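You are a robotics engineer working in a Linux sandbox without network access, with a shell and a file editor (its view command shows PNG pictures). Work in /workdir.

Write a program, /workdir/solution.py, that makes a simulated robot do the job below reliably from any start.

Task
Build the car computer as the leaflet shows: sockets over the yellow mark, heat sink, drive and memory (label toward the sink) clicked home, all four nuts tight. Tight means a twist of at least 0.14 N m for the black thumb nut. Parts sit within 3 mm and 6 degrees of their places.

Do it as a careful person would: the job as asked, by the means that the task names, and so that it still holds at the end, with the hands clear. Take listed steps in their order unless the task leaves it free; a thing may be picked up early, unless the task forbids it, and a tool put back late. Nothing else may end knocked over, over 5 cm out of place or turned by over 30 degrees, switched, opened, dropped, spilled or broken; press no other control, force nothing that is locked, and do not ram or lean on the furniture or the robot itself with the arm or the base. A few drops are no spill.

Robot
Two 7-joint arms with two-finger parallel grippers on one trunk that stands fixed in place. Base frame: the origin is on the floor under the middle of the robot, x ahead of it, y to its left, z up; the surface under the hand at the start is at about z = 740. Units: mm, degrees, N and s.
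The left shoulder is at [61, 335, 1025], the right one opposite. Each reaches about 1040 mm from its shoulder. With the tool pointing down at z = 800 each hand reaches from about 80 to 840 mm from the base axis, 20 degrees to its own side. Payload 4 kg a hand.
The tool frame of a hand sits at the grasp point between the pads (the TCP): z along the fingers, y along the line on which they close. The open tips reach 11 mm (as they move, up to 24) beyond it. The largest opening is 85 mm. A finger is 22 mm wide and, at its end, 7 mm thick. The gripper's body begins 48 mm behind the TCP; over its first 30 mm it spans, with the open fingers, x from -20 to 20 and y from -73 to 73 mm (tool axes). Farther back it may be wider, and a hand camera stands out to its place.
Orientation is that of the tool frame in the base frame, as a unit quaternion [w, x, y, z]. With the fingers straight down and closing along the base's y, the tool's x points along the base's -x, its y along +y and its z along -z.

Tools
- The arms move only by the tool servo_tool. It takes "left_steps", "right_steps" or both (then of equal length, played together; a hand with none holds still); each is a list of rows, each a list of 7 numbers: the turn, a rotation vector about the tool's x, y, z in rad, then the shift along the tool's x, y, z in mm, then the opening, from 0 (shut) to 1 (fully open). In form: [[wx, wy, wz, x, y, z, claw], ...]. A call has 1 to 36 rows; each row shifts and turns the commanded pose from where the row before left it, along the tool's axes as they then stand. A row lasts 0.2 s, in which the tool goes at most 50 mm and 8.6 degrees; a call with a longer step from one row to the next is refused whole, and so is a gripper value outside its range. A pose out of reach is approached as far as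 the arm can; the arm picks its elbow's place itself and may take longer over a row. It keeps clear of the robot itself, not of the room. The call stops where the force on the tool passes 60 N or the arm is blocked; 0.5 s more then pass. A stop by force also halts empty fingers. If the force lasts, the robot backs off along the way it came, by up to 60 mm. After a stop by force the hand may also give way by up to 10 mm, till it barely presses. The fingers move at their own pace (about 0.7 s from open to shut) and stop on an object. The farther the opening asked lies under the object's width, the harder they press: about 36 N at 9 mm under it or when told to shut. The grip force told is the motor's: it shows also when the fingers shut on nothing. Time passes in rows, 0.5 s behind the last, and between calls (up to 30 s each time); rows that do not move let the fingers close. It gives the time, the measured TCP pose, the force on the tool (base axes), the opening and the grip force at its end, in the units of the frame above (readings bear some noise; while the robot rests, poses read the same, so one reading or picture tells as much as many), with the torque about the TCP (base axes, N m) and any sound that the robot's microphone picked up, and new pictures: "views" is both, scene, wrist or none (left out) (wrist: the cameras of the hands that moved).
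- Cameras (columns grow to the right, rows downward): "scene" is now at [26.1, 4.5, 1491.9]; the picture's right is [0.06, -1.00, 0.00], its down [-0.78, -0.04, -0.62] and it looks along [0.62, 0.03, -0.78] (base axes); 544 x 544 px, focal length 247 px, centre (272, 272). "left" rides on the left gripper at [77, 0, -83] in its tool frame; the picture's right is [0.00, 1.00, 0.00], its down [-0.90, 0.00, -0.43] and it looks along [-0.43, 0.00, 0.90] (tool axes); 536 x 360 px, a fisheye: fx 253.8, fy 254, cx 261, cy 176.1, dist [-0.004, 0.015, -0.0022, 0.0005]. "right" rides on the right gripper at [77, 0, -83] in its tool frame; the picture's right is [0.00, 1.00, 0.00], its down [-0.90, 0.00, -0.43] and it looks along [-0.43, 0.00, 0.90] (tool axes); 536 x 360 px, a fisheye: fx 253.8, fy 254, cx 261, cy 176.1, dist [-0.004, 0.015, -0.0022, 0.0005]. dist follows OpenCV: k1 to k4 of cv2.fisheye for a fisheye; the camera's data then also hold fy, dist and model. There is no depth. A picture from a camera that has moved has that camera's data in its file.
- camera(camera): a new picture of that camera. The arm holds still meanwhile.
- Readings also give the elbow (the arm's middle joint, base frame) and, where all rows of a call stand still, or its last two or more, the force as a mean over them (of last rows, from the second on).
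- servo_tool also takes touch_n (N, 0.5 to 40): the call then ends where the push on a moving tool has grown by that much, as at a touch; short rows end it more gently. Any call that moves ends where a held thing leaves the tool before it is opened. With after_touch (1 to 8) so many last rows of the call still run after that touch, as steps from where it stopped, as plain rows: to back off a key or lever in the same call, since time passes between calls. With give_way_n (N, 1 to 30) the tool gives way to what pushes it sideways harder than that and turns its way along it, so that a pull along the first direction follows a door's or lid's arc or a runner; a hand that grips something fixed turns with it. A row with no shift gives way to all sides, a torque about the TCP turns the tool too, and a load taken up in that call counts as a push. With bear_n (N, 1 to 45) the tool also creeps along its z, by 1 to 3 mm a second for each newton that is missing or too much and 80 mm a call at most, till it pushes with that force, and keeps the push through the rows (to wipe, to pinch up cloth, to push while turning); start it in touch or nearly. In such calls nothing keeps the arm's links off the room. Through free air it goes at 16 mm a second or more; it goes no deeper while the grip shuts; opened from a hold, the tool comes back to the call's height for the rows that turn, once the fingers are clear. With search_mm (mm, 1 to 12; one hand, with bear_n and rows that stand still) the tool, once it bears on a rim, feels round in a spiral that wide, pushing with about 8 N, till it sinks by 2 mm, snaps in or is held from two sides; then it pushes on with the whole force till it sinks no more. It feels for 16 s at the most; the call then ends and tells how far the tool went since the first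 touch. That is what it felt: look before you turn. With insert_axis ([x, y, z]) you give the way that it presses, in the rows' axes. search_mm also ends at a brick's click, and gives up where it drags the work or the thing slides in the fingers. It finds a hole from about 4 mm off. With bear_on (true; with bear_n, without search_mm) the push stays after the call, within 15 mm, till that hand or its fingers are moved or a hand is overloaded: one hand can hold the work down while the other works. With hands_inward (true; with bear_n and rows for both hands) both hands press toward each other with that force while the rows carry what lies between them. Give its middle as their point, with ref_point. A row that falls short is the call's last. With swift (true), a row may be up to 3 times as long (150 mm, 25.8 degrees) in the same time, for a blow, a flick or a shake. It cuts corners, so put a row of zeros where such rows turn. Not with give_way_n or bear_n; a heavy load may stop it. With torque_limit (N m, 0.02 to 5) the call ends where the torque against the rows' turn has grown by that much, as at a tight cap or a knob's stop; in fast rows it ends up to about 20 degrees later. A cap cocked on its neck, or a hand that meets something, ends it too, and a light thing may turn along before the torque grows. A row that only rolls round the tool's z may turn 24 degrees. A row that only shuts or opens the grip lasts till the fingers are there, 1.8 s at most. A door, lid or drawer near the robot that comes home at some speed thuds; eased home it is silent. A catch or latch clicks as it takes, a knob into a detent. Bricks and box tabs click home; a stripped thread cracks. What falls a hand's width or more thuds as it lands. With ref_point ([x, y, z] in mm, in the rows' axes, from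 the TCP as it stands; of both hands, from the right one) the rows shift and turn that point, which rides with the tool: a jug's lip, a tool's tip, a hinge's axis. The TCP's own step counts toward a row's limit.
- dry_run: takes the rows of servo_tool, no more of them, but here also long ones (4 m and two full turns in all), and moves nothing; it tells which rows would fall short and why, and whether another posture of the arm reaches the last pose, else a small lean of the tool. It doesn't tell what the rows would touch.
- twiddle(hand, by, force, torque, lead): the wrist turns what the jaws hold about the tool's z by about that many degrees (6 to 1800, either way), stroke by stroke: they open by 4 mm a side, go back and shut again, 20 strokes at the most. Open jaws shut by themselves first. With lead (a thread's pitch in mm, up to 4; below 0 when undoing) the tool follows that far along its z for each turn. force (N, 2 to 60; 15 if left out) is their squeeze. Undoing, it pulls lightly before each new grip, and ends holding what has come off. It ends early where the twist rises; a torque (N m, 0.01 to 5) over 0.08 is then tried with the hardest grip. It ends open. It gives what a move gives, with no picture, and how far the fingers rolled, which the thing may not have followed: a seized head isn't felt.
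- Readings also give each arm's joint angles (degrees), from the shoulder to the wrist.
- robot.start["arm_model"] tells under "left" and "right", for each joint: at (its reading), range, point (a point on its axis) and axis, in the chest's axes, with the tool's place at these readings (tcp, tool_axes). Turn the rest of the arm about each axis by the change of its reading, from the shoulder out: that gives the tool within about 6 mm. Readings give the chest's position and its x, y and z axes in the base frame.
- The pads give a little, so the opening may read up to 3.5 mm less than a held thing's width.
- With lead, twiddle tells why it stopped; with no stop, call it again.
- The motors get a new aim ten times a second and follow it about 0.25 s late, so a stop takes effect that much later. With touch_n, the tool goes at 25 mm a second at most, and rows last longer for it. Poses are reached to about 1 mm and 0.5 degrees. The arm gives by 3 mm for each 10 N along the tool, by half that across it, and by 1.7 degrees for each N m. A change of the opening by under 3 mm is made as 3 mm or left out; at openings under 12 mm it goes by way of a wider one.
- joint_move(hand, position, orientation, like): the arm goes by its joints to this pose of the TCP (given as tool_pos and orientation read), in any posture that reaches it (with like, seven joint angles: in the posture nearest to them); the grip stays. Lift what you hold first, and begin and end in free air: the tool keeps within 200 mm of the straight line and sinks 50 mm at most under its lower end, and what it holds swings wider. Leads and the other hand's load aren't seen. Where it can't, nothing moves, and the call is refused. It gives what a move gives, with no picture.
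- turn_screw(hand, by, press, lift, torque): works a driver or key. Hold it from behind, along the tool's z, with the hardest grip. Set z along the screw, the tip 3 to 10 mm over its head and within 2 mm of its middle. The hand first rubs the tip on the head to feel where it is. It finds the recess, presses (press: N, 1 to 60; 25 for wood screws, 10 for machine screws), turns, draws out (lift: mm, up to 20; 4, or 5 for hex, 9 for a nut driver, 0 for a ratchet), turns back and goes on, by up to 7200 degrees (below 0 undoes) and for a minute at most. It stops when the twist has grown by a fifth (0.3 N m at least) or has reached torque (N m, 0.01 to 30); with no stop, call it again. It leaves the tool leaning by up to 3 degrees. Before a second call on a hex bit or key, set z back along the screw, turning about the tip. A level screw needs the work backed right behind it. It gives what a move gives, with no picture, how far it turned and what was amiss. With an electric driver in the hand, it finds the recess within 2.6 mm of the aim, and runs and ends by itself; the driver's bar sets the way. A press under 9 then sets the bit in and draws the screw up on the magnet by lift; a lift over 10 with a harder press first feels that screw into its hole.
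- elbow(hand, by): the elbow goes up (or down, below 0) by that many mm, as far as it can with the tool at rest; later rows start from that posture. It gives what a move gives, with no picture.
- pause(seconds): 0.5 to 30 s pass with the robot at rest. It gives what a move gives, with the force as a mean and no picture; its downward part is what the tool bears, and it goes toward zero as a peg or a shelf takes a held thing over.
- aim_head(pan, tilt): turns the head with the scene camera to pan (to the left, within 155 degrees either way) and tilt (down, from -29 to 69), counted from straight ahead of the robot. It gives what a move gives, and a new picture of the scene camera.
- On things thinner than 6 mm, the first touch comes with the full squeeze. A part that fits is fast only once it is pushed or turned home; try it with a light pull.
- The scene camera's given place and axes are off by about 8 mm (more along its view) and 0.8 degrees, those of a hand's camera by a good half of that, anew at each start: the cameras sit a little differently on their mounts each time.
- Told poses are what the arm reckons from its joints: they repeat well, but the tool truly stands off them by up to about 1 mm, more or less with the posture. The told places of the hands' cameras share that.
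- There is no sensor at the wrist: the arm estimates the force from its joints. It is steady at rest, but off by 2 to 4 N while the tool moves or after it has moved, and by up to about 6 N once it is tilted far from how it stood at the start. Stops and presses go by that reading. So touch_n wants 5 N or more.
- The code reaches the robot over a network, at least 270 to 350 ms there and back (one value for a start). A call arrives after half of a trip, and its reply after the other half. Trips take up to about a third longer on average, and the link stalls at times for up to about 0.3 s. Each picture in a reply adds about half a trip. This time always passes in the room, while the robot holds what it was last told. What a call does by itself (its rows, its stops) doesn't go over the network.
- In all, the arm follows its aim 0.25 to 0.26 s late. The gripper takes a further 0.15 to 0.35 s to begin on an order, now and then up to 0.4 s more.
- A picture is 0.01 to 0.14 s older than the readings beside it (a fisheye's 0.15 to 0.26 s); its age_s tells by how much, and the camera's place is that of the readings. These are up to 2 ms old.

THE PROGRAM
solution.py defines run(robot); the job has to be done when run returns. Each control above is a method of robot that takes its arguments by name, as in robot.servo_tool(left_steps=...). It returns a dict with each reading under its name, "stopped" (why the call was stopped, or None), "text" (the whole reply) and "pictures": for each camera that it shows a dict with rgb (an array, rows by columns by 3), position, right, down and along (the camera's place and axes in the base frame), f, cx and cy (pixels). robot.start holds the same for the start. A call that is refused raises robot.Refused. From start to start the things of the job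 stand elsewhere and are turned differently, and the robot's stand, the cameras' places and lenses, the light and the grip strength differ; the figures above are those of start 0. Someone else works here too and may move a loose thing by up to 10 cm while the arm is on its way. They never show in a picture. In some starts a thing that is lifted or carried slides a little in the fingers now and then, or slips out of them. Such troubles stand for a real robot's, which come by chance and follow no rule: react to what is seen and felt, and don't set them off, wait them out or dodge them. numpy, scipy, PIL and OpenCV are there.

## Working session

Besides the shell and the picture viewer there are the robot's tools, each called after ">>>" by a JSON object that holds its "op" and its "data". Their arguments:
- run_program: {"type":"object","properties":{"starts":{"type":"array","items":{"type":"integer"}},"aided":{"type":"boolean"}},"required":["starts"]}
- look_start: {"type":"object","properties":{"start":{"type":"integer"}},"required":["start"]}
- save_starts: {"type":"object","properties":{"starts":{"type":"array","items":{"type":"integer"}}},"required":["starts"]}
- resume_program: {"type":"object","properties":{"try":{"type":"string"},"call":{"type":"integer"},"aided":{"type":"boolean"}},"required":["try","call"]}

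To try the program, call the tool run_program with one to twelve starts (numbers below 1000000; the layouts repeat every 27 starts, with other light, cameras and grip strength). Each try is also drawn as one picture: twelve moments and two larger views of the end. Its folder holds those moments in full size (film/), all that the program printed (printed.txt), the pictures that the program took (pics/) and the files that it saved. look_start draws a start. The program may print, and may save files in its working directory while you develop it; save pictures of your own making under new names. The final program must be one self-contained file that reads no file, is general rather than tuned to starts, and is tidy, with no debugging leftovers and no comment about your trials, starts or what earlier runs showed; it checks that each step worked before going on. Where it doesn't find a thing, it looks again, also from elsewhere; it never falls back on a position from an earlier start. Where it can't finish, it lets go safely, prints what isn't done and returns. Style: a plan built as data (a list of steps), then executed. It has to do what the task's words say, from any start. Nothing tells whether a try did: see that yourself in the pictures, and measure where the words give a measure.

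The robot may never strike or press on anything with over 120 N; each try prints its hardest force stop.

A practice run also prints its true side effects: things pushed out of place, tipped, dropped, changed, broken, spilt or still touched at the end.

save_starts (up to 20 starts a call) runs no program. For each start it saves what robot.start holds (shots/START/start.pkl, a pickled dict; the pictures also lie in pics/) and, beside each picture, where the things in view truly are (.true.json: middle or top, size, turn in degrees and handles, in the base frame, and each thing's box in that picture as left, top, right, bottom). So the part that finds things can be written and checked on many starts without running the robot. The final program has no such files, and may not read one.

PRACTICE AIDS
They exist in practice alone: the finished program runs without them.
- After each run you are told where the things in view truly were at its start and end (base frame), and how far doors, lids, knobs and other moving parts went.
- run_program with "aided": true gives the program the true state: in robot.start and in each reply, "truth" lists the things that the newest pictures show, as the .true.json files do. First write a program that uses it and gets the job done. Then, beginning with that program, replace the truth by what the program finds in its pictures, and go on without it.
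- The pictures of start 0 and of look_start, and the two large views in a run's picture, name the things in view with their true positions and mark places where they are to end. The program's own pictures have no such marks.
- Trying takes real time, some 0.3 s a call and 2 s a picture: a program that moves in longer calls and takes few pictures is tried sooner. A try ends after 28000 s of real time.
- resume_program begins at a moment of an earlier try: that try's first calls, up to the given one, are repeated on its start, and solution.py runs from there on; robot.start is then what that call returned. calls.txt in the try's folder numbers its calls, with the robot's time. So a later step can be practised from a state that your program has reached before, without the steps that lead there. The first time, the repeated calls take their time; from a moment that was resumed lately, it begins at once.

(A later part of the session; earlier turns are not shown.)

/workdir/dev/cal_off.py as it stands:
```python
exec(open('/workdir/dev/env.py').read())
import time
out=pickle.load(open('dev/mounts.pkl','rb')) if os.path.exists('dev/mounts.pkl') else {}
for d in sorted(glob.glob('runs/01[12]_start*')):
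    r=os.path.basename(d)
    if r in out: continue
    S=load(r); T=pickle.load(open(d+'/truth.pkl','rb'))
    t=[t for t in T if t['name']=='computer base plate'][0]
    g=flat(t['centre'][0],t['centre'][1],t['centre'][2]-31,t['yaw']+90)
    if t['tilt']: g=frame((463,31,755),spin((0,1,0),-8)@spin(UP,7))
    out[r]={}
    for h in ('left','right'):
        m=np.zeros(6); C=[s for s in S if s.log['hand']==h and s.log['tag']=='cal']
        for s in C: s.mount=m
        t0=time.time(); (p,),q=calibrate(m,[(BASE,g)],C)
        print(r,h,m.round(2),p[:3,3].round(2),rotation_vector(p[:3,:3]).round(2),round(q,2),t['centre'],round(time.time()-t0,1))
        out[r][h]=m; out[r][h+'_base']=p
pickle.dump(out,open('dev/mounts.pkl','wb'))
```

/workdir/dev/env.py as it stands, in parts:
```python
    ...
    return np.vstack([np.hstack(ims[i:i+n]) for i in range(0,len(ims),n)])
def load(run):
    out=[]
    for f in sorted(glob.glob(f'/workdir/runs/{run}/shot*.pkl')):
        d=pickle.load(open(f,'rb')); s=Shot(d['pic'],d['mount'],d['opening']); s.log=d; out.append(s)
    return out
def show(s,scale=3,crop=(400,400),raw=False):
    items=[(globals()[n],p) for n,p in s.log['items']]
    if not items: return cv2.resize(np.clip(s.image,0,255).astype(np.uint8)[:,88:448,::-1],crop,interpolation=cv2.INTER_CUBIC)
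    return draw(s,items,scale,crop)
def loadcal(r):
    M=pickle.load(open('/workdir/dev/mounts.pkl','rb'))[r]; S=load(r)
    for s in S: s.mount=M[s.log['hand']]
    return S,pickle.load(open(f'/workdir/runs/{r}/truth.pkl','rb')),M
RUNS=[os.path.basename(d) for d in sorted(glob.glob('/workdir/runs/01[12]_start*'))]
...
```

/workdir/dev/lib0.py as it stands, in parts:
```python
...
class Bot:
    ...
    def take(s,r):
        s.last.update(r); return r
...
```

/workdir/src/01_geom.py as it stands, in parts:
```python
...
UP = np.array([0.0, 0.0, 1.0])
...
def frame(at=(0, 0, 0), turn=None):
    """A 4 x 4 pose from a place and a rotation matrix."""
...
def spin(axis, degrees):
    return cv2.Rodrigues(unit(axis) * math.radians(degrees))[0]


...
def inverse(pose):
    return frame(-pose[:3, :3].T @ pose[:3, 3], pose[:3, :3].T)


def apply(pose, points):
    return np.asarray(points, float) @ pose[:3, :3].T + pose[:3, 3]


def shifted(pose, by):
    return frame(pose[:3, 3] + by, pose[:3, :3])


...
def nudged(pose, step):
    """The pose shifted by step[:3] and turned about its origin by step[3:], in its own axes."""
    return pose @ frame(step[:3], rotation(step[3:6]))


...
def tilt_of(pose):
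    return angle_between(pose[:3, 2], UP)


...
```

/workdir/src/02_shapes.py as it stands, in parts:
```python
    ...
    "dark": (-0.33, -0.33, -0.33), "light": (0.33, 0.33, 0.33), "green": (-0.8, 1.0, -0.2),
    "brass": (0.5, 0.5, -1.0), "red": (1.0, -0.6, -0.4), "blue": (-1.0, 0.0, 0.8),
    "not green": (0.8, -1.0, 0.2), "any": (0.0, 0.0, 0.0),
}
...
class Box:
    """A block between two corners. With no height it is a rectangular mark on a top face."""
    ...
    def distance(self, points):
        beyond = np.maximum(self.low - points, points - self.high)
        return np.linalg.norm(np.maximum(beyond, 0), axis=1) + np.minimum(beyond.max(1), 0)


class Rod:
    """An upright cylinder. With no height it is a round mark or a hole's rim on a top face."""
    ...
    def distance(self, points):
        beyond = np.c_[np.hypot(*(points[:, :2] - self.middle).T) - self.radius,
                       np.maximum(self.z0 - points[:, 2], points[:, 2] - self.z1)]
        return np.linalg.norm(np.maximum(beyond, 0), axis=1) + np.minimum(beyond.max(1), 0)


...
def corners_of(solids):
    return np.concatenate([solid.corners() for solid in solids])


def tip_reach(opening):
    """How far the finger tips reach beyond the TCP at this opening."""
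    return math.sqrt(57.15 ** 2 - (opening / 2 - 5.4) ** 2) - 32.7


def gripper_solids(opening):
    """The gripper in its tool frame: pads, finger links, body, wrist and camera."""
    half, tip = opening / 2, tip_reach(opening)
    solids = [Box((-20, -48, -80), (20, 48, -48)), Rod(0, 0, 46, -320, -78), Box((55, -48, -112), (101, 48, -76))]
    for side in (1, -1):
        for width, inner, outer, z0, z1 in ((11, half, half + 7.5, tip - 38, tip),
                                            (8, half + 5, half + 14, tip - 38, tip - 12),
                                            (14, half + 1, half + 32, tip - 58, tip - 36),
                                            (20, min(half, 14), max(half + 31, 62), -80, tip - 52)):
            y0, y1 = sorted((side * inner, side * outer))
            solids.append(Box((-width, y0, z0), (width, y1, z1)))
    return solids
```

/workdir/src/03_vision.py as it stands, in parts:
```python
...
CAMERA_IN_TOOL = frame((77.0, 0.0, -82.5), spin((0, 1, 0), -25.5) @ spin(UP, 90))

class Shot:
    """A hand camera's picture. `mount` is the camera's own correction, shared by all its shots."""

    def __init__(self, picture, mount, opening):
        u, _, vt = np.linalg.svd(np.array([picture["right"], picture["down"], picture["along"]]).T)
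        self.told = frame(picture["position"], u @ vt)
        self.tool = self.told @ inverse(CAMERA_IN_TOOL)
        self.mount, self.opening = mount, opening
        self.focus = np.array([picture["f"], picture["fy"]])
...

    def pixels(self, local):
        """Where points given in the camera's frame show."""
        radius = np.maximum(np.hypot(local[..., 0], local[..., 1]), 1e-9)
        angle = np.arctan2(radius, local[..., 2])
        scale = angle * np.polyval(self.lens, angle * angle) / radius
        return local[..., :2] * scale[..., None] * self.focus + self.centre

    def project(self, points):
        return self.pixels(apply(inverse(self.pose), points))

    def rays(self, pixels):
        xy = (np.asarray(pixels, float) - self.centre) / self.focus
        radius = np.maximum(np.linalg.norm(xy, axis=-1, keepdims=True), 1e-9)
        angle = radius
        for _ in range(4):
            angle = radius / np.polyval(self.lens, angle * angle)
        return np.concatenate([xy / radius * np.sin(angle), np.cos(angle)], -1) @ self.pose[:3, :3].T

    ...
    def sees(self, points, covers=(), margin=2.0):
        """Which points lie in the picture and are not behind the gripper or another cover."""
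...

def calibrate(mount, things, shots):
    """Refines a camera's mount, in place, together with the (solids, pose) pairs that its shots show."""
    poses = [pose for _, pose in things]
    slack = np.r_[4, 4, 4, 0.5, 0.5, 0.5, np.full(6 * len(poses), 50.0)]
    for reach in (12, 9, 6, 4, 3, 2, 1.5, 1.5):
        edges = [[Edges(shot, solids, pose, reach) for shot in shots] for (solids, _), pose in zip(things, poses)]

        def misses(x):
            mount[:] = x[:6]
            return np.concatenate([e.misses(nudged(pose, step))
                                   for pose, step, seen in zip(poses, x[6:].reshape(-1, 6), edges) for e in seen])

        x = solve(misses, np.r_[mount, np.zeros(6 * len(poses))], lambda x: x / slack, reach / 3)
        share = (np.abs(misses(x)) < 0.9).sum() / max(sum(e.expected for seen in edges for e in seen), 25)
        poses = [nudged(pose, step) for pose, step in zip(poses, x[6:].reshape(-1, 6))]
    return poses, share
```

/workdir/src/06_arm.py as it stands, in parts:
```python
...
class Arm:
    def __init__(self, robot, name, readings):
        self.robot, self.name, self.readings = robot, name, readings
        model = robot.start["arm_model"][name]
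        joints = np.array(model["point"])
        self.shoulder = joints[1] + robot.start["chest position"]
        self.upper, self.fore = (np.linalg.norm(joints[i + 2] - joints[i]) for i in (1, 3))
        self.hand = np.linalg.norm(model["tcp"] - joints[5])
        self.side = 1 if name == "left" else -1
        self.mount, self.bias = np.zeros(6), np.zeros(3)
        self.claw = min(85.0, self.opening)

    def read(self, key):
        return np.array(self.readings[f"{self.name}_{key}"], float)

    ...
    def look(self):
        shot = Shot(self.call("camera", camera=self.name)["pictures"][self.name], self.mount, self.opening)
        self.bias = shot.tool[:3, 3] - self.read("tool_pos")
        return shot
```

View /workdir/v/a.png

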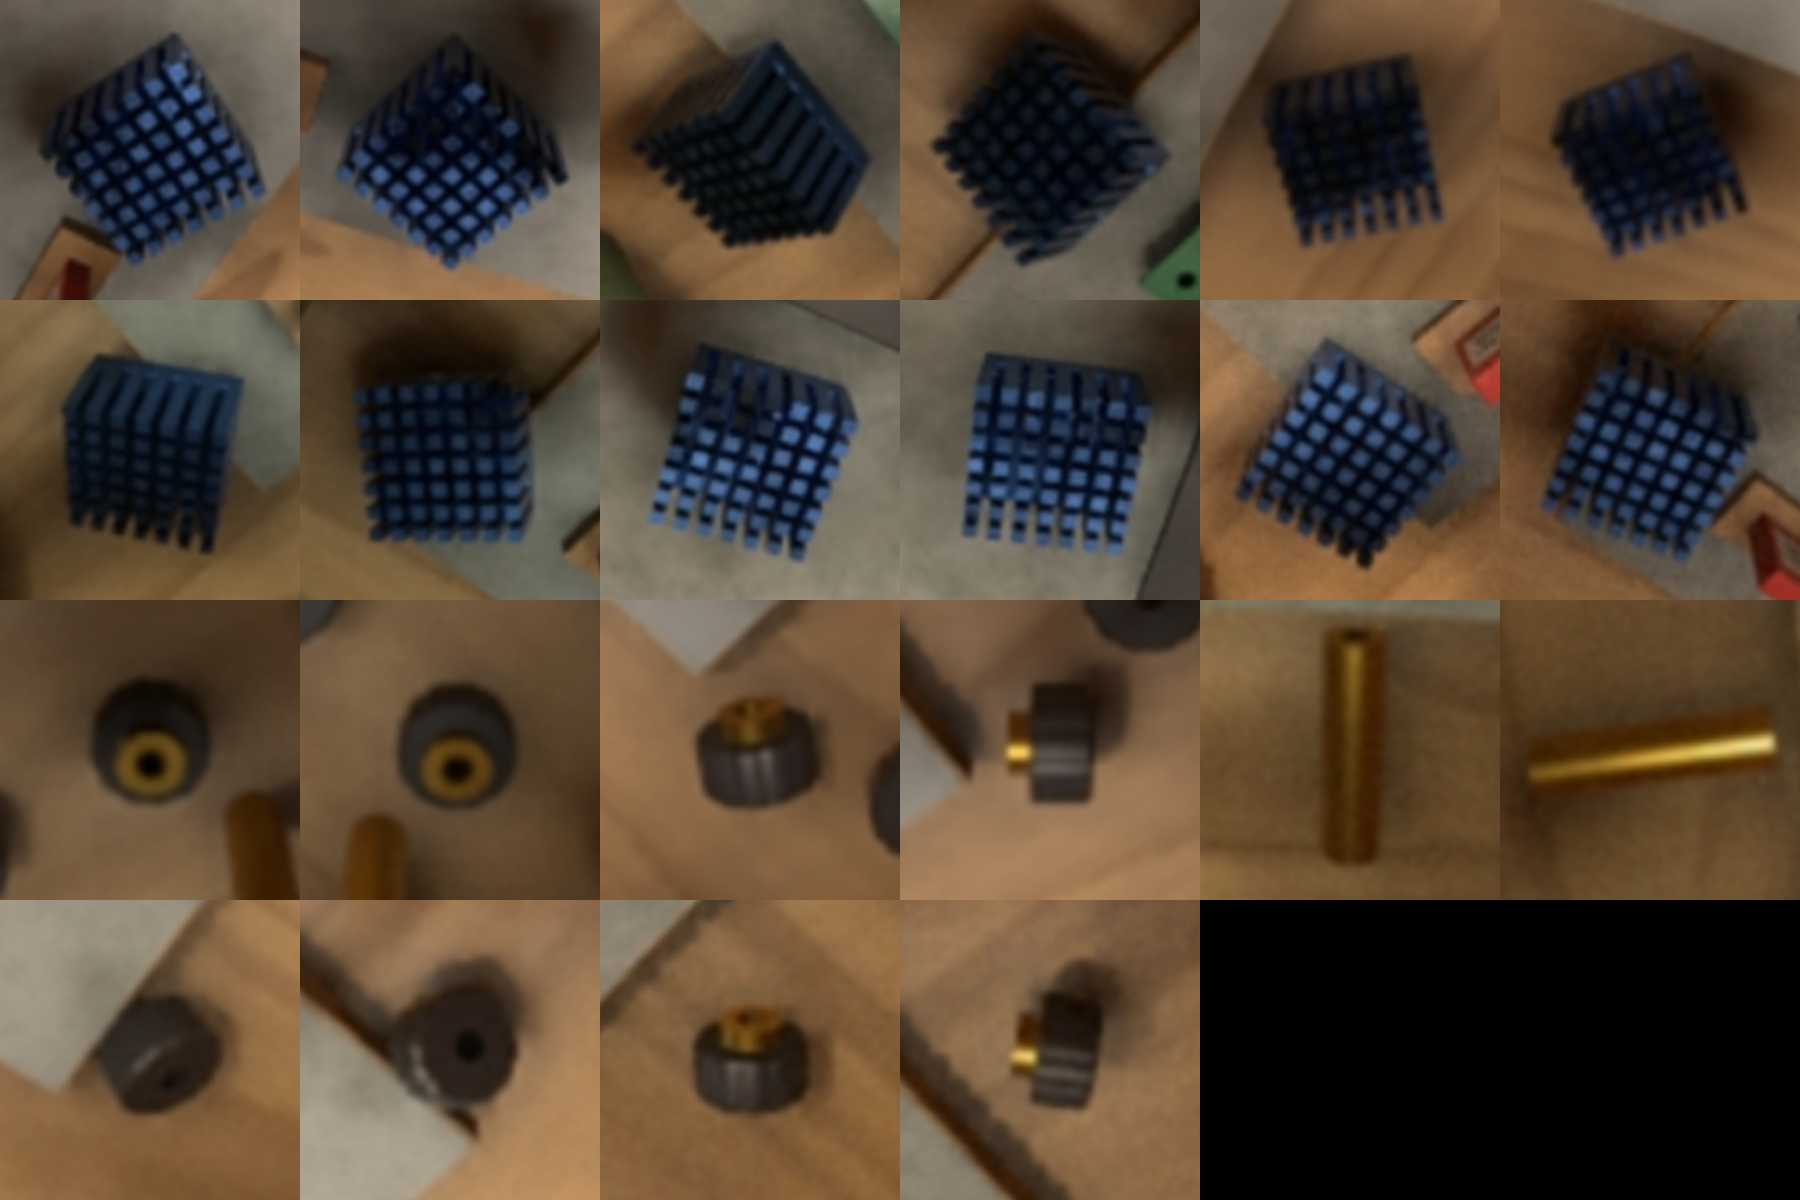

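```bash
cd /workdir; python3 - <<'E'
s=open('src/03_vision.py').read()
a=s.index('class Shot:'); b=s.index('    def pixels(self, local):')
s=s[:a]+'''class Camera:
    """What is learnt about a hand camera: its mount's correction and how it renders grey."""

    def __init__(self):
        self.mount, self.grey = np.zeros(6), np.log([155.0, 148.0, 130.0])

    def balance(self, shots):
        """Takes the bright, nearly colourless pixels (the work board's) for grey."""
        logs = np.log(np.concatenate([shot.image[:200:3, 100:-100:3].reshape(-1, 3) for shot in shots]) + 4)
        logs = logs[logs[:, 1] > np.median(logs[:, 1]) - 0.2]
        for tolerance in (0.16, 0.08):
            offset = logs - self.grey
            neutral = np.abs(offset - offset[:, 1:2]).max(1) < tolerance
            if neutral.sum() > 500:
                self.grey = np.median(logs[neutral], axis=0)


class Shot:
    """A hand camera's picture."""

    def __init__(self, picture, camera, opening):
        u, _, vt = np.linalg.svd(np.array([picture["right"], picture["down"], picture["along"]]).T)
        self.told = frame(picture["position"], u @ vt)
        self.tool = self.told @ inverse(CAMERA_IN_TOOL)
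        self.camera = camera
        self.focus = np.array([picture["f"], picture["fy"]])
        self.centre = np.array([picture["cx"], picture["cy"]])
        self.lens = np.r_[picture["dist"][::-1], 1.0]
        self.image = cv2.GaussianBlur(np.asarray(picture["rgb"], np.float32), (0, 0), 0.6)
        self.covers = [(finger_solids(opening), self.tool)]

    @property
    def pose(self):
        return nudged(self.told, self.camera.mount)

'''+s[b:]
s=s.replace('def calibrate(mount, things, shots):','def calibrate(things, shots):').replace('    poses = [pose for _, pose in things]\n','    mount, poses = shots[0].camera.mount, [pose for _, pose in things]\n')
open('src/03_vision.py','w').write(s)
s=open('src/02_shapes.py').read()
s=s.replace('''def gripper_solids(opening):
    """The gripper in its tool frame: pads, finger links, body, wrist and camera."""
    half, tip = opening / 2, tip_reach(opening)
    solids = [Box((-20, -48, -80), (20, 48, -48)), Rod(0, 0, 46, -320, -78), Box((55, -48, -112), (101, 48, -76))]
''','''def finger_solids(opening):
    """The gripper's body, links and pads in its tool frame."""
    half, tip = opening / 2, tip_reach(opening)
    solids = [Box((-20, -48, -80), (20, 48, -48))]
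''').replace('''            solids.append(Box((-width, y0, z0), (width, y1, z1)))
    return solids
''','''            solids.append(Box((-width, y0, z0), (width, y1, z1)))
    return solids


def hand_solids(opening):
    """The fingers with the wrist and the camera."""
    return [*finger_solids(opening), Rod(0, 0, 46, -320, -78), Box((40, -48, -112), (101, 48, -76))]
''').replace('"blue": (-1.0, 0.0, 0.8),','"blue": (-1.0, 0.0, 0.8),\n    "dark blue": (-0.9, -0.1, 0.4),')
open('src/02_shapes.py','w').write(s)
s=open('src/06_arm.py').read()
s=s.replace("self.mount, self.bias = np.zeros(6), np.zeros(3)","self.camera, self.bias = Camera(), np.zeros(3)").replace("self.mount, self.opening)","self.camera, self.opening)")
open('src/06_arm.py','w').write(s)
s=open('dev/env.py').read()
a=s.index('def load(run)'); b=s.index('def show(')
s=s[:a]+'''def load(run,pat='*'):
    out=[]; cams={'left':Camera(),'right':Camera()}
    for f in sorted(glob.glob(f'/workdir/runs/{run}/shot{pat}.pkl')):
        d=pickle.load(open(f,'rb')); c=cams[d['hand']]; c.mount[:]=d['mount']
        if 'grey' in d: c.grey=d['grey']
        s=Shot(d['pic'],c,d['opening']); s.log=d; out.append(s)
    return out
'''+s[b:]
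s=s.replace("    for s in S: s.mount=M[s.log['hand']]\n","    for h in ('left','right'):\n        C=[s for s in S if s.log['hand']==h and s.log['tag']=='survey']; C[0].camera.mount[:]=M[h]; C[0].camera.balance(C)\n")
open('dev/env.py','w').write(s)
s=open('dev/cal_off.py').read()
s=s.replace("for s in C: s.mount=m","m=C[0].camera.mount").replace("calibrate(m,[","calibrate([")
open('dev/cal_off.py','w').write(s)
E
cat > src/04_parts.py <<'E'
# ---------------------------------------------------------------- the kit

TABLE = 740.0


def inside(solids, count, shell=0.0):
    """Evenly scattered points in the solids or, with shell, in a layer that far round them."""
    corners = corners_of(solids)
    points = np.random.default_rng(1).uniform(corners.min(0) - 2 * shell, corners.max(0) + 2 * shell, (20000, 3))
    depth = np.min([solid.distance(points) for solid in solids], axis=0)
    return points[(depth > shell) & (depth < 2 * shell) if shell else depth <= 0][:count]


def turns(tilts, yaws=(0,), ways=range(0, 360, 30)):
    """Rotations by each yaw, then over by each tilt in each direction."""
    return [spin(spin(UP, way)[:, 0], tilt) @ spin(UP, yaw)
            for tilt in tilts for way in (ways if tilt % 180 else (0,)) for yaw in yaws]


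class Kind:
    """A sort of thing: its shape, where it shows which colour, and the ways it may rest.

    patches: (solid, colour, weight) with the main colour first. rests: (rotations, heights over the table).
    """

    def __init__(self, name, solids, patches, rests, count=1):
        self.name, self.solids, self.count = name, solids, count
        corners = corners_of(solids)
        main = patches[0][0].corners()
        self.middle = main.mean(0)
        self.radius = np.linalg.norm(corners[:, :2], axis=1).max()
        self.size = np.linalg.norm(main - self.middle, axis=1).max()
        self.patches = [(inside([solid], 48), colour, weight) for solid, colour, weight in patches]
        self.shell = inside([patches[0][0]], 2000, 3 + self.size / 60)
        self.rests = [frame((*-(turn @ self.middle)[:2], TABLE + height - (corners @ turn[2]).min()), turn)
                      for rotations, heights in rests for turn in rotations for height in heights]


# Plates and board: origin amid the holes on the top face, sockets and yellow mark toward -x.
STUDS = [(44.0, 54.0), (44.0, -54.0), (-44.0, 54.0), (-44.0, -54.0)]
STUD_TOP = 68.0
ALL_ROUND, HALF_ROUND, QUARTER_ROUND = range(0, 360, 10), range(0, 180, 10), range(0, 90, 15)

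CARD_HOLDER, DRIVE_HOLDER = Box((-50, 205, 0), (-30, 285, 6)), Box((-110, 225, 0), (-90, 265, 7.3))
WORK = Kind("work board",
            [Box((-140, -300, -12), (140, 300, -0.1)), Box((-140, -300, 0), (140, 300, 0), "any"),
             CARD_HOLDER, DRIVE_HOLDER, Box((11, 136, 0), (119, 264, 10)), Box((7, -270, 0), (123, -130, 10)),
             *[Rod(-35, -125 - 45 * k, 2, 0, 12, "brass") for k in range(4)]],
            [(Box((-140, -300, -2), (140, 300, 2)), "grey", 1)],
            [(turns([0], range(-30, 31, 2)), [0])])
BASE = Kind("base plate",
            [Box((-68, -80, -6), (68, 80, 0), "dark"), Box((-67, -14.5, 0), (-55.6, 36, 0), "brass"),
             *[Rod(x, y, 4.8, 0, 10) for x, y in STUDS], *[Rod(x, y, 4.8, 10, 10, "brass") for x, y in STUDS],
             *[Rod(x, y, 2.1, 10, STUD_TOP, "any") for x, y in STUDS]],
            [(Box((-68, -80, -2), (68, 80, 2)), "slate", 1), (Box((-66, -13, -1), (-57, 35, 1)), "brass", 0.5)],
            [(turns([0], ALL_ROUND), [0, 12]), (turns([7], ALL_ROUND, range(0, 360, 90)), [0])])
BOARD = Kind("main board",
             [Box((-54, -64, -1.6), (54, 64, 0)), Box((-54.1, -64.1, 0), (54.1, 64.1, 0), "green"),
              *[Rod(x, y, 2.9, 0, 0, "not green") for x, y in STUDS],
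              Box((-23, -7, 0), (23, 39, 6), "dark"), Box((36, -37, 0), (44, 37, 7.5), "light"),
              Box((-4.9, -43.9, 0), (4.9, -22.1, 9), "red"), Box((-54.7, -6, 0), (-36.3, 28, 16.3), "any")],
             [(Box((-54, -64, -2), (54, 64, 2)), "green", 1.2), (Box((-4, -43, 2), (4, -23, 8)), "red", 0.4)],
             [(turns([0], ALL_ROUND), [0, 12, 22, 28])])
PLATE = Kind("top plate",
             [Box((-57.6, -70, -3), (57.6, 70, 0), "any"), *[Rod(x, y, 2.4, 0, 0, "dark") for x, y in STUDS],
              Box((-23.9, -23.9, 0), (23.9, 23.9, 13), "dark")],
             [(Box((-24, -24, 0), (24, 24, 13)), "dark", 1.2)],
             [(turns([0], HALF_ROUND), [0, 12, 22])])

# Small parts: origin amid the lower end. Card and drive are thin along x, the card's label toward -x.
SINK = Kind("heat sink",
            [Box((-19.9, -19.9, 0), (19.9, 19.9, 26), "dark blue")],
            [(Box((-20, -20, 0), (20, 20, 26)), "blue", 1)],
            [(turns([0], QUARTER_ROUND), [0, 12]), (turns([17, 33], QUARTER_ROUND, range(0, 360, 90)), [0])])
CARD = Kind("memory card",
            [Box((-0.5, -33.8, 0), (0.5, 33.8, 30), "dark blue"), Box((-1.6, -31, 8), (1.6, 31, 26)),
             Box((-1.9, -23.1, 11.2), (-1.62, 23.1, 24.2), "light")],
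            [(Box((-1.5, -34, 6), (1.5, 34, 30)), "dark", 1.5)],
            [(turns([0], ALL_ROUND), [13])])
DRIVE = Kind("flash drive",
             [Box((-3.8, -12.2, 7), (3.8, 12.2, 35), "red"), Box((-2.2, -6, 0), (2.2, 6, 7)),
              *[Box((x, -10, 14.2), (x + 0.28, 10, 30.2), "light") for x in (-4.1, 3.82)]],
             [(Box((-4, -12, 7), (4, 12, 35)), "red", 1.3)],
             [(turns([0], HALF_ROUND), [13])])
SPACER = Kind("spacer",
              [Rod(0, 0, 5.9, 0, 45, "brass"), Rod(0, 0, 2.6, 45, 45, "dark")],
              [(Rod(0, 0, 5, 0, 45), "brass", 1)],
              [(turns([0]) + turns([90], ways=range(0, 180, 12)), [0, 12]), (turns([72]), [0])], count=4)
NUT = Kind("thumb nut",
           [Rod(0, 0, 10.8, 4.5, 15, "dark"), Rod(0, 0, 5.9, 0, 4.5, "brass"), Rod(0, 0, 2.6, 15, 15, "dark")],
           [(Rod(0, 0, 10.5, 4.5, 15), "dark", 1), (Rod(0, 0, 5.5, 0, 4), "brass", 0.2)],
           [(turns([0, 90, 180]), [0, 12]), (turns([40, 140], ways=range(0, 360, 45)), [0])], count=4)


E
cat > src/05_search.py <<'E'
# ---------------------------------------------------------------- finding things

def ramp(values, none, full):
    return np.clip((values - none) / (full - none), 0, 1)


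def colour_maps(shot):
    """How surely each pixel has each colour."""
    logs = np.log(shot.image + 4) - shot.camera.grey.astype(np.float32)
    level, red, blue = logs[..., 1], logs[..., 0] - logs[..., 1], logs[..., 2] - logs[..., 1]
    plain = ramp(blue, -0.33, -0.2) * ramp(red, -0.3, -0.18) * ramp(red, 0.4, 0.28)
    neutral = ramp(np.maximum(np.abs(red), np.abs(blue)), 0.2, 0.1)
    return {
        "brass": ramp(blue, -0.5, -0.8) * ramp(red, -0.1, 0.05),
        "green": ramp(red, -0.08, -0.25) * ramp(blue, 0.1, -0.05),
        "blue": np.maximum(ramp(blue - red, 0.1, 0.45) * ramp(blue, -0.05, 0.15), 0.6 * ramp(level, -1.5, -2) * plain),
        "red": ramp(red, 0.5, 0.8) * ramp(blue, -0.7, -0.45),
        "dark": ramp(level, -0.4, -0.95) * plain,
        "slate": ramp(level, -0.25, -0.5) * neutral,
        "grey": ramp(level, -0.7, -0.4) * neutral,
        "wood": ramp(np.abs(red - 0.27), 0.2, 0.12) * ramp(np.abs(blue + 0.37), 0.27, 0.17),
    }


def open_view(shot):
    """Which pixels show the room rather than the gripper or the lens's rim."""
    height, width = shot.image.shape[:2]
    pixels = np.stack(np.meshgrid(np.arange(2, width, 4), np.arange(2, height, 4)), -1).reshape(-1, 2)
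    seen = shot.sees(shot.pose[:3, 3] + 200 * shot.rays(pixels), margin=3).reshape(height // 4, -1)
    return cv2.resize(seen.astype(np.float32), (width, height), interpolation=cv2.INTER_NEAREST)


class Votes:
    """For a grid of points over the table, the share of the shots that see each colour there."""

    STEP, RISE, LEVELS = 2.5, 4.0, 15

    def __init__(self, shots, low, high):
        self.shots, self.low = shots, np.array([*low, TABLE + 0.5])
        self.steps = np.array([self.STEP, self.STEP, self.RISE])
        self.shape = (*np.ceil((np.array(high) - low) / self.STEP).astype(int), self.LEVELS)
        self.views, self.colours = np.zeros(self.shape, np.float32), {}
        for shot in shots:
            first, last = (np.clip(self.cell(shot.pose[:3, 3] + r)[:2], 0, self.shape[:2]) for r in (-330, 330))
            if (last <= first).any():
                continue
            window = np.s_[first[0]:last[0], first[1]:last[1]]
            points = self.place(np.stack(np.mgrid[(*window, slice(self.LEVELS))], -1))
            pixels = shot.project(points).astype(np.float32).reshape(len(points), -1, 2)
            usable = open_view(shot)

            def gather(values):
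                return cv2.remap(values * usable, pixels, None, cv2.INTER_LINEAR).reshape(points.shape[:3])

            self.views[window] += gather(1)
            for colour, values in colour_maps(shot).items():
                self.colours.setdefault(colour, np.zeros(self.shape, np.float32))[window] += gather(values)
        for values in self.colours.values():
            values /= np.maximum(self.views, 1.5)

    def cell(self, points):
        return np.round((points - self.low) / self.steps).astype(int)

    def place(self, cells):
        return self.low + cells * self.steps

    def at(self, colour, points):
        cells = np.clip(self.cell(points), 0, np.array(self.shape) - 1)
        return (self.colours[colour] if colour else self.views)[cells[..., 0], cells[..., 1], cells[..., 2]]

    def template(self, kind, rest):
        """The (points, colour, weight) whose votes add up to the score of a pose."""
        patches = [(apply(rest, points), colour, weight) for points, colour, weight in kind.patches]
        body, shell = patches[0][0][:, 2], apply(rest, kind.shell)
        shell = shell[(shell[:, 2] > body.min()) & (shell[:, 2] < body.max())][:64]
        return [*patches, (shell, patches[0][1], -1)]

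    def score(self, kind, pose):
        return sum(weight * self.at(colour, points).mean() for points, colour, weight in self.template(kind, pose))

    def search(self, kind, least):
        """Yields, best first, the places where the kind's colours show, each as poses sorted by their score."""
        stride = 1 + int(kind.size / 70)
        density = cv2.blur(self.colours[kind.patches[0][1]].max(2), (int(kind.size / 3),) * 2)
        cells = stride * np.argwhere(density[::stride, ::stride] > 0.25)
        if not len(cells):
            return
        pad = int(kind.size / self.STEP) + 10
        padded = {colour: np.pad(self.colours[colour], ((pad, pad), (pad, pad), (0, 0)))
                  for _, colour, _ in kind.patches}
        strides = np.array([(self.shape[1] + 2 * pad) * self.LEVELS, self.LEVELS, 1])
        origins = (cells + pad) @ strides[:2]
        scores = np.zeros((len(kind.rests), len(cells)), np.float32)
        for score, rest in zip(scores, kind.rests):
            for points, colour, weight in self.template(kind, rest):
                offsets = np.round((points - (0, 0, self.low[2])) / self.steps).astype(int)
                offsets[:, 2] = np.clip(offsets[:, 2], 0, self.LEVELS - 1)
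                score += weight * padded[colour].take(origins + (offsets @ strides)[:, None]).mean(0)
        places = np.c_[self.low[:2] + self.STEP * cells, np.zeros(len(cells))]
        while scores.max() > least:
            away = np.linalg.norm(places - places[scores.max(0).argmax()], axis=1)
            near = np.flatnonzero(away < 8 + kind.size / 10)
            best = near[scores[:, near].argmax(1)]
            order = np.argsort(-scores[np.arange(len(best)), best])
            yield [shifted(kind.rests[k], places[best[k]]) for k in order]
            scores[:, away < 0.8 * kind.size + 5] = 0


E
cat > dev/t.py <<'E'
exec(open('/workdir/dev/env.py').read())
import time
np.set_printoptions(suppress=True,linewidth=200)
NAMES={'work board':'grey work board','base plate':'computer base plate','main board':'main board','top plate':'top plate with fan','heat sink':'blue heat sink','memory card':'blue memory card','flash drive':'red flash drive','spacer':'brass spacer','thumb nut':'black thumb nut'}
for r in RUNS:
    S,T,M=loadcal(r)
    t0=time.time(); V=Votes([s for s in S if s.log['tag']=='survey'],(230,-520),(900,480)); print(r,'votes',round(time.time()-t0,1),np.exp(S[0].camera.grey).round(),np.exp(S[-1].camera.grey).round())
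    for K in (WORK,BASE,BOARD,PLATE,SINK,CARD,DRIVE,SPACER,NUT):
        t0=time.time(); o=[]
        for i,poses in zip(range(K.count+2),V.search(K,.15)):
            c=apply(poses[0],K.middle); tt=[t for t in T if t['name']==NAMES[K.name]]
            t=min(tt,key=lambda t:np.linalg.norm(t['centre'][:2]-c[:2])) if tt else None
            d=np.linalg.norm(t['centre'][:2]-c[:2]) if t else -1
            o.append(f"{V.score(K,poses[0]):.2f}"+(f"[d{d:.0f} T{tilt_of(poses[0]):.0f}/{t['tilt']}]" if t and d<15 else f"({c[0]:.0f},{c[1]:.0f})"))
        print('  ',K.name,round(time.time()-t0,1),*o)
E
python3 dev/t.py
```

```text
011_start1 votes 1.5 [157. 147. 132.] [128. 126. 116.]
   work board 0.0 0.75(718,-58) 0.37(718,-345) 0.28(742,230)
   base plate 0.5 1.09[d3 T0/0] 0.39(775,-295) 0.38(710,-190)
   main board 0.1 1.00[d2 T0/0] 0.46(785,65) 0.40(780,215)
   top plate 0.3 0.32(255,148) 0.29(255,195) 0.58[d2 T0/0]
   heat sink 0.1 0.68[d2 T33/0] 0.15(235,-110) 0.11(235,-168)
   memory card 0.2 0.63(232,-192) 0.64(232,-118) 0.60(232,2)
   flash drive 0.0 0.61[d2 T0/0] 0.51(790,105) 0.23(265,-375)
   spacer 0.0 0.75(698,-130) 0.70[d1 T0/0] 0.69[d0 T0/0] 0.60[d1 T0/0] 0.55[d1 T0/0] 0.35(720,-118)
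   thumb nut 0.4 0.77[d2 T0/0] 0.23(232,-112) 0.60[d3 T0/0] 0.19(232,-128) 0.55[d2 T0/0] 0.19(232,-162)
011_start2 votes 1.3 [149. 139. 120.] [138. 131. 112.]
   work board 0.0 0.79[d4 T0/0] 0.35(605,-270) 0.29(605,292)
   base plate 0.3 1.05[d3 T0/0] 0.31(510,-15) 0.31(590,-70)
   main board 0.1 1.01[d2 T0/0] 0.43(675,140) 0.35(665,290)
   top plate 0.2 0.57[d2 T0/0] 0.48(650,330) 0.33(545,78)
   heat sink 0.0 0.72[d4 T17/36]
   memory card 0.1 0.75[d6 T0/0] 0.70(795,120) 0.59(798,85)
   flash drive 0.0 0.57(682,182) 0.47[d3 T0/0] 0.18(520,280)
   spacer 0.0 0.70(532,30) 0.49[d1 T0/0] 0.49[d1 T0/0] 0.47[d1 T0/0] 0.43[d1 T0/0] 0.34(540,55)
   thumb nut 0.2 0.65[d2 T140/0] 0.62[d1 T140/0] 0.56[d2 T180/0] 0.47[d2 T180/0] 0.45(795,98) 0.43(638,348)
011_start20 votes 1.2 [161. 149. 131.] [158. 148. 136.]
   work board 0.0 0.79[d9 T0/0] 0.32(605,-245) 0.29(592,305)
   base plate 0.3 1.11[d6 T0/8] 0.34(480,-60) 0.32(460,120)
   main board 0.1 1.06[d3 T0/0] 0.41(665,145) 0.36(675,295)
   top plate 0.2 0.66[d1 T0/0] 0.55(418,82) 0.45(430,-30)
   heat sink 0.0 0.75[d1 T0/0] 0.34(452,180)
   memory card 0.1 0.86[d2 T0/0] 0.81(795,128) 0.64(655,-180)
   flash drive 0.0 0.60(672,188) 0.48[d4 T0/0]
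   spacer 0.0 0.76(400,35) 0.60[d2 T0/0] 0.54[d2 T0/0] 0.52[d2 T0/0] 0.51[d2 T0/0] 0.44(405,10)
   thumb nut 0.2 0.72[d0 T0/0] 0.72[d3 T0/0] 0.66[d3 T180/0] 0.66[d4 T90/90] 0.42(792,95) 0.40(400,70)
011_start3 votes 1.2 [140. 140. 120.] [153. 148. 126.]
   work board 0.0 0.80[d9 T0/0] 0.36(605,-245) 0.29(805,218)
   base plate 0.3 1.04[d3 T0/0] 0.34(585,110) 0.33(670,-230)
   main board 0.1 1.03[d4 T0/0] 0.50(655,150) 0.36(675,295)
   top plate 0.2 0.64[d1 T0/0] 0.36(538,80) 0.35(630,-38)
   heat sink 0.0 0.76[d2 T0/20] 0.20(530,330) 0.17(500,362)
   memory card 0.1 0.94[d2 T0/0] 0.63(795,150) 0.61(655,-180)
   flash drive 0.0 0.61(672,188) 0.47[d2 T0/0] 0.18(510,285)
   spacer 0.0 0.72(525,32) 0.67[d0 T0/0] 0.57[d1 T0/0] 0.54[d3 T90/90] 0.48[d0 T0/0] 0.36(530,58)
   thumb nut 0.2 0.67[d0 T140/0] 0.66[d2 T140/0] 0.56[d2 T0/0] 0.54[d2 T0/0] 0.42(478,330) 0.40(792,115)
011_start4 votes 1.2 [170. 161. 139.] [180. 169. 149.]
   work board 0.0 0.81[d2 T0/0] 0.34(668,-358) 0.28(668,192)
   base plate 0.4 0.95[d4 T0/0] 0.33(655,-170) 0.33(730,-330)
   main board 0.1 0.97[d3 T0/0] 0.40(725,40) 0.40(720,190)
   top plate 0.2 0.44(252,115) 0.50(248,180) 0.45(248,218)
   heat sink 0.0 0.72[d2 T0/0] 0.28(632,62) 0.18(608,45)
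   memory card 0.2 0.62(232,-2) 0.60(232,210) 0.51(232,175)
   flash drive 0.0 0.62[d2 T0/0] 0.62(738,82) 0.21(570,182)
   spacer 0.0 0.61[d1 T0/0] 0.60(588,-70) 0.55[d2 T0/0] 0.50[d2 T0/0] 0.48[d4 T0/0] 0.42(258,-400)
   thumb nut 0.3 0.74[d2 T140/38] 0.66[d2 T0/0] 0.63[d4 T180/0] 0.26(240,110) 0.26(232,-98) 0.23(232,-30)
011_start8 votes 1.2 [153. 139. 118.] [154. 143. 123.]
   work board 0.0 0.82[d9 T0/0] 0.35(605,-245) 0.33(618,305)
   base plate 0.2 0.94[d4 T0/0] 0.39(495,-20) 0.32(580,-65)
   main board 0.1 1.02[d4 T0/0] 0.47(655,150) 0.37(670,295)
   top plate 0.2 0.63[d3 T0/0] 0.39(630,-38) 0.39(538,82)
   heat sink 0.0 0.76[d2 T0/0] 0.20(510,350) 0.19(480,322)
   memory card 0.1 0.75[d3 T0/0] 0.73(800,92) 0.64(652,-180)
   flash drive 0.0 0.57(672,190) 0.45[d5 T0/0] 0.28(510,282)
   spacer 0.0 0.62(525,35) 0.59[d1 T0/0] 0.47[d4 T0/0] 0.44[d4 T0/0] 0.41[d2 T0/0] 0.24(308,-515)
   thumb nut 0.2 0.64[d2 T180/0] 0.58[d2 T180/0] 0.58[d2 T0/0] 0.58[d4 T40/90] 0.46(800,68) 0.43(840,-95)
```

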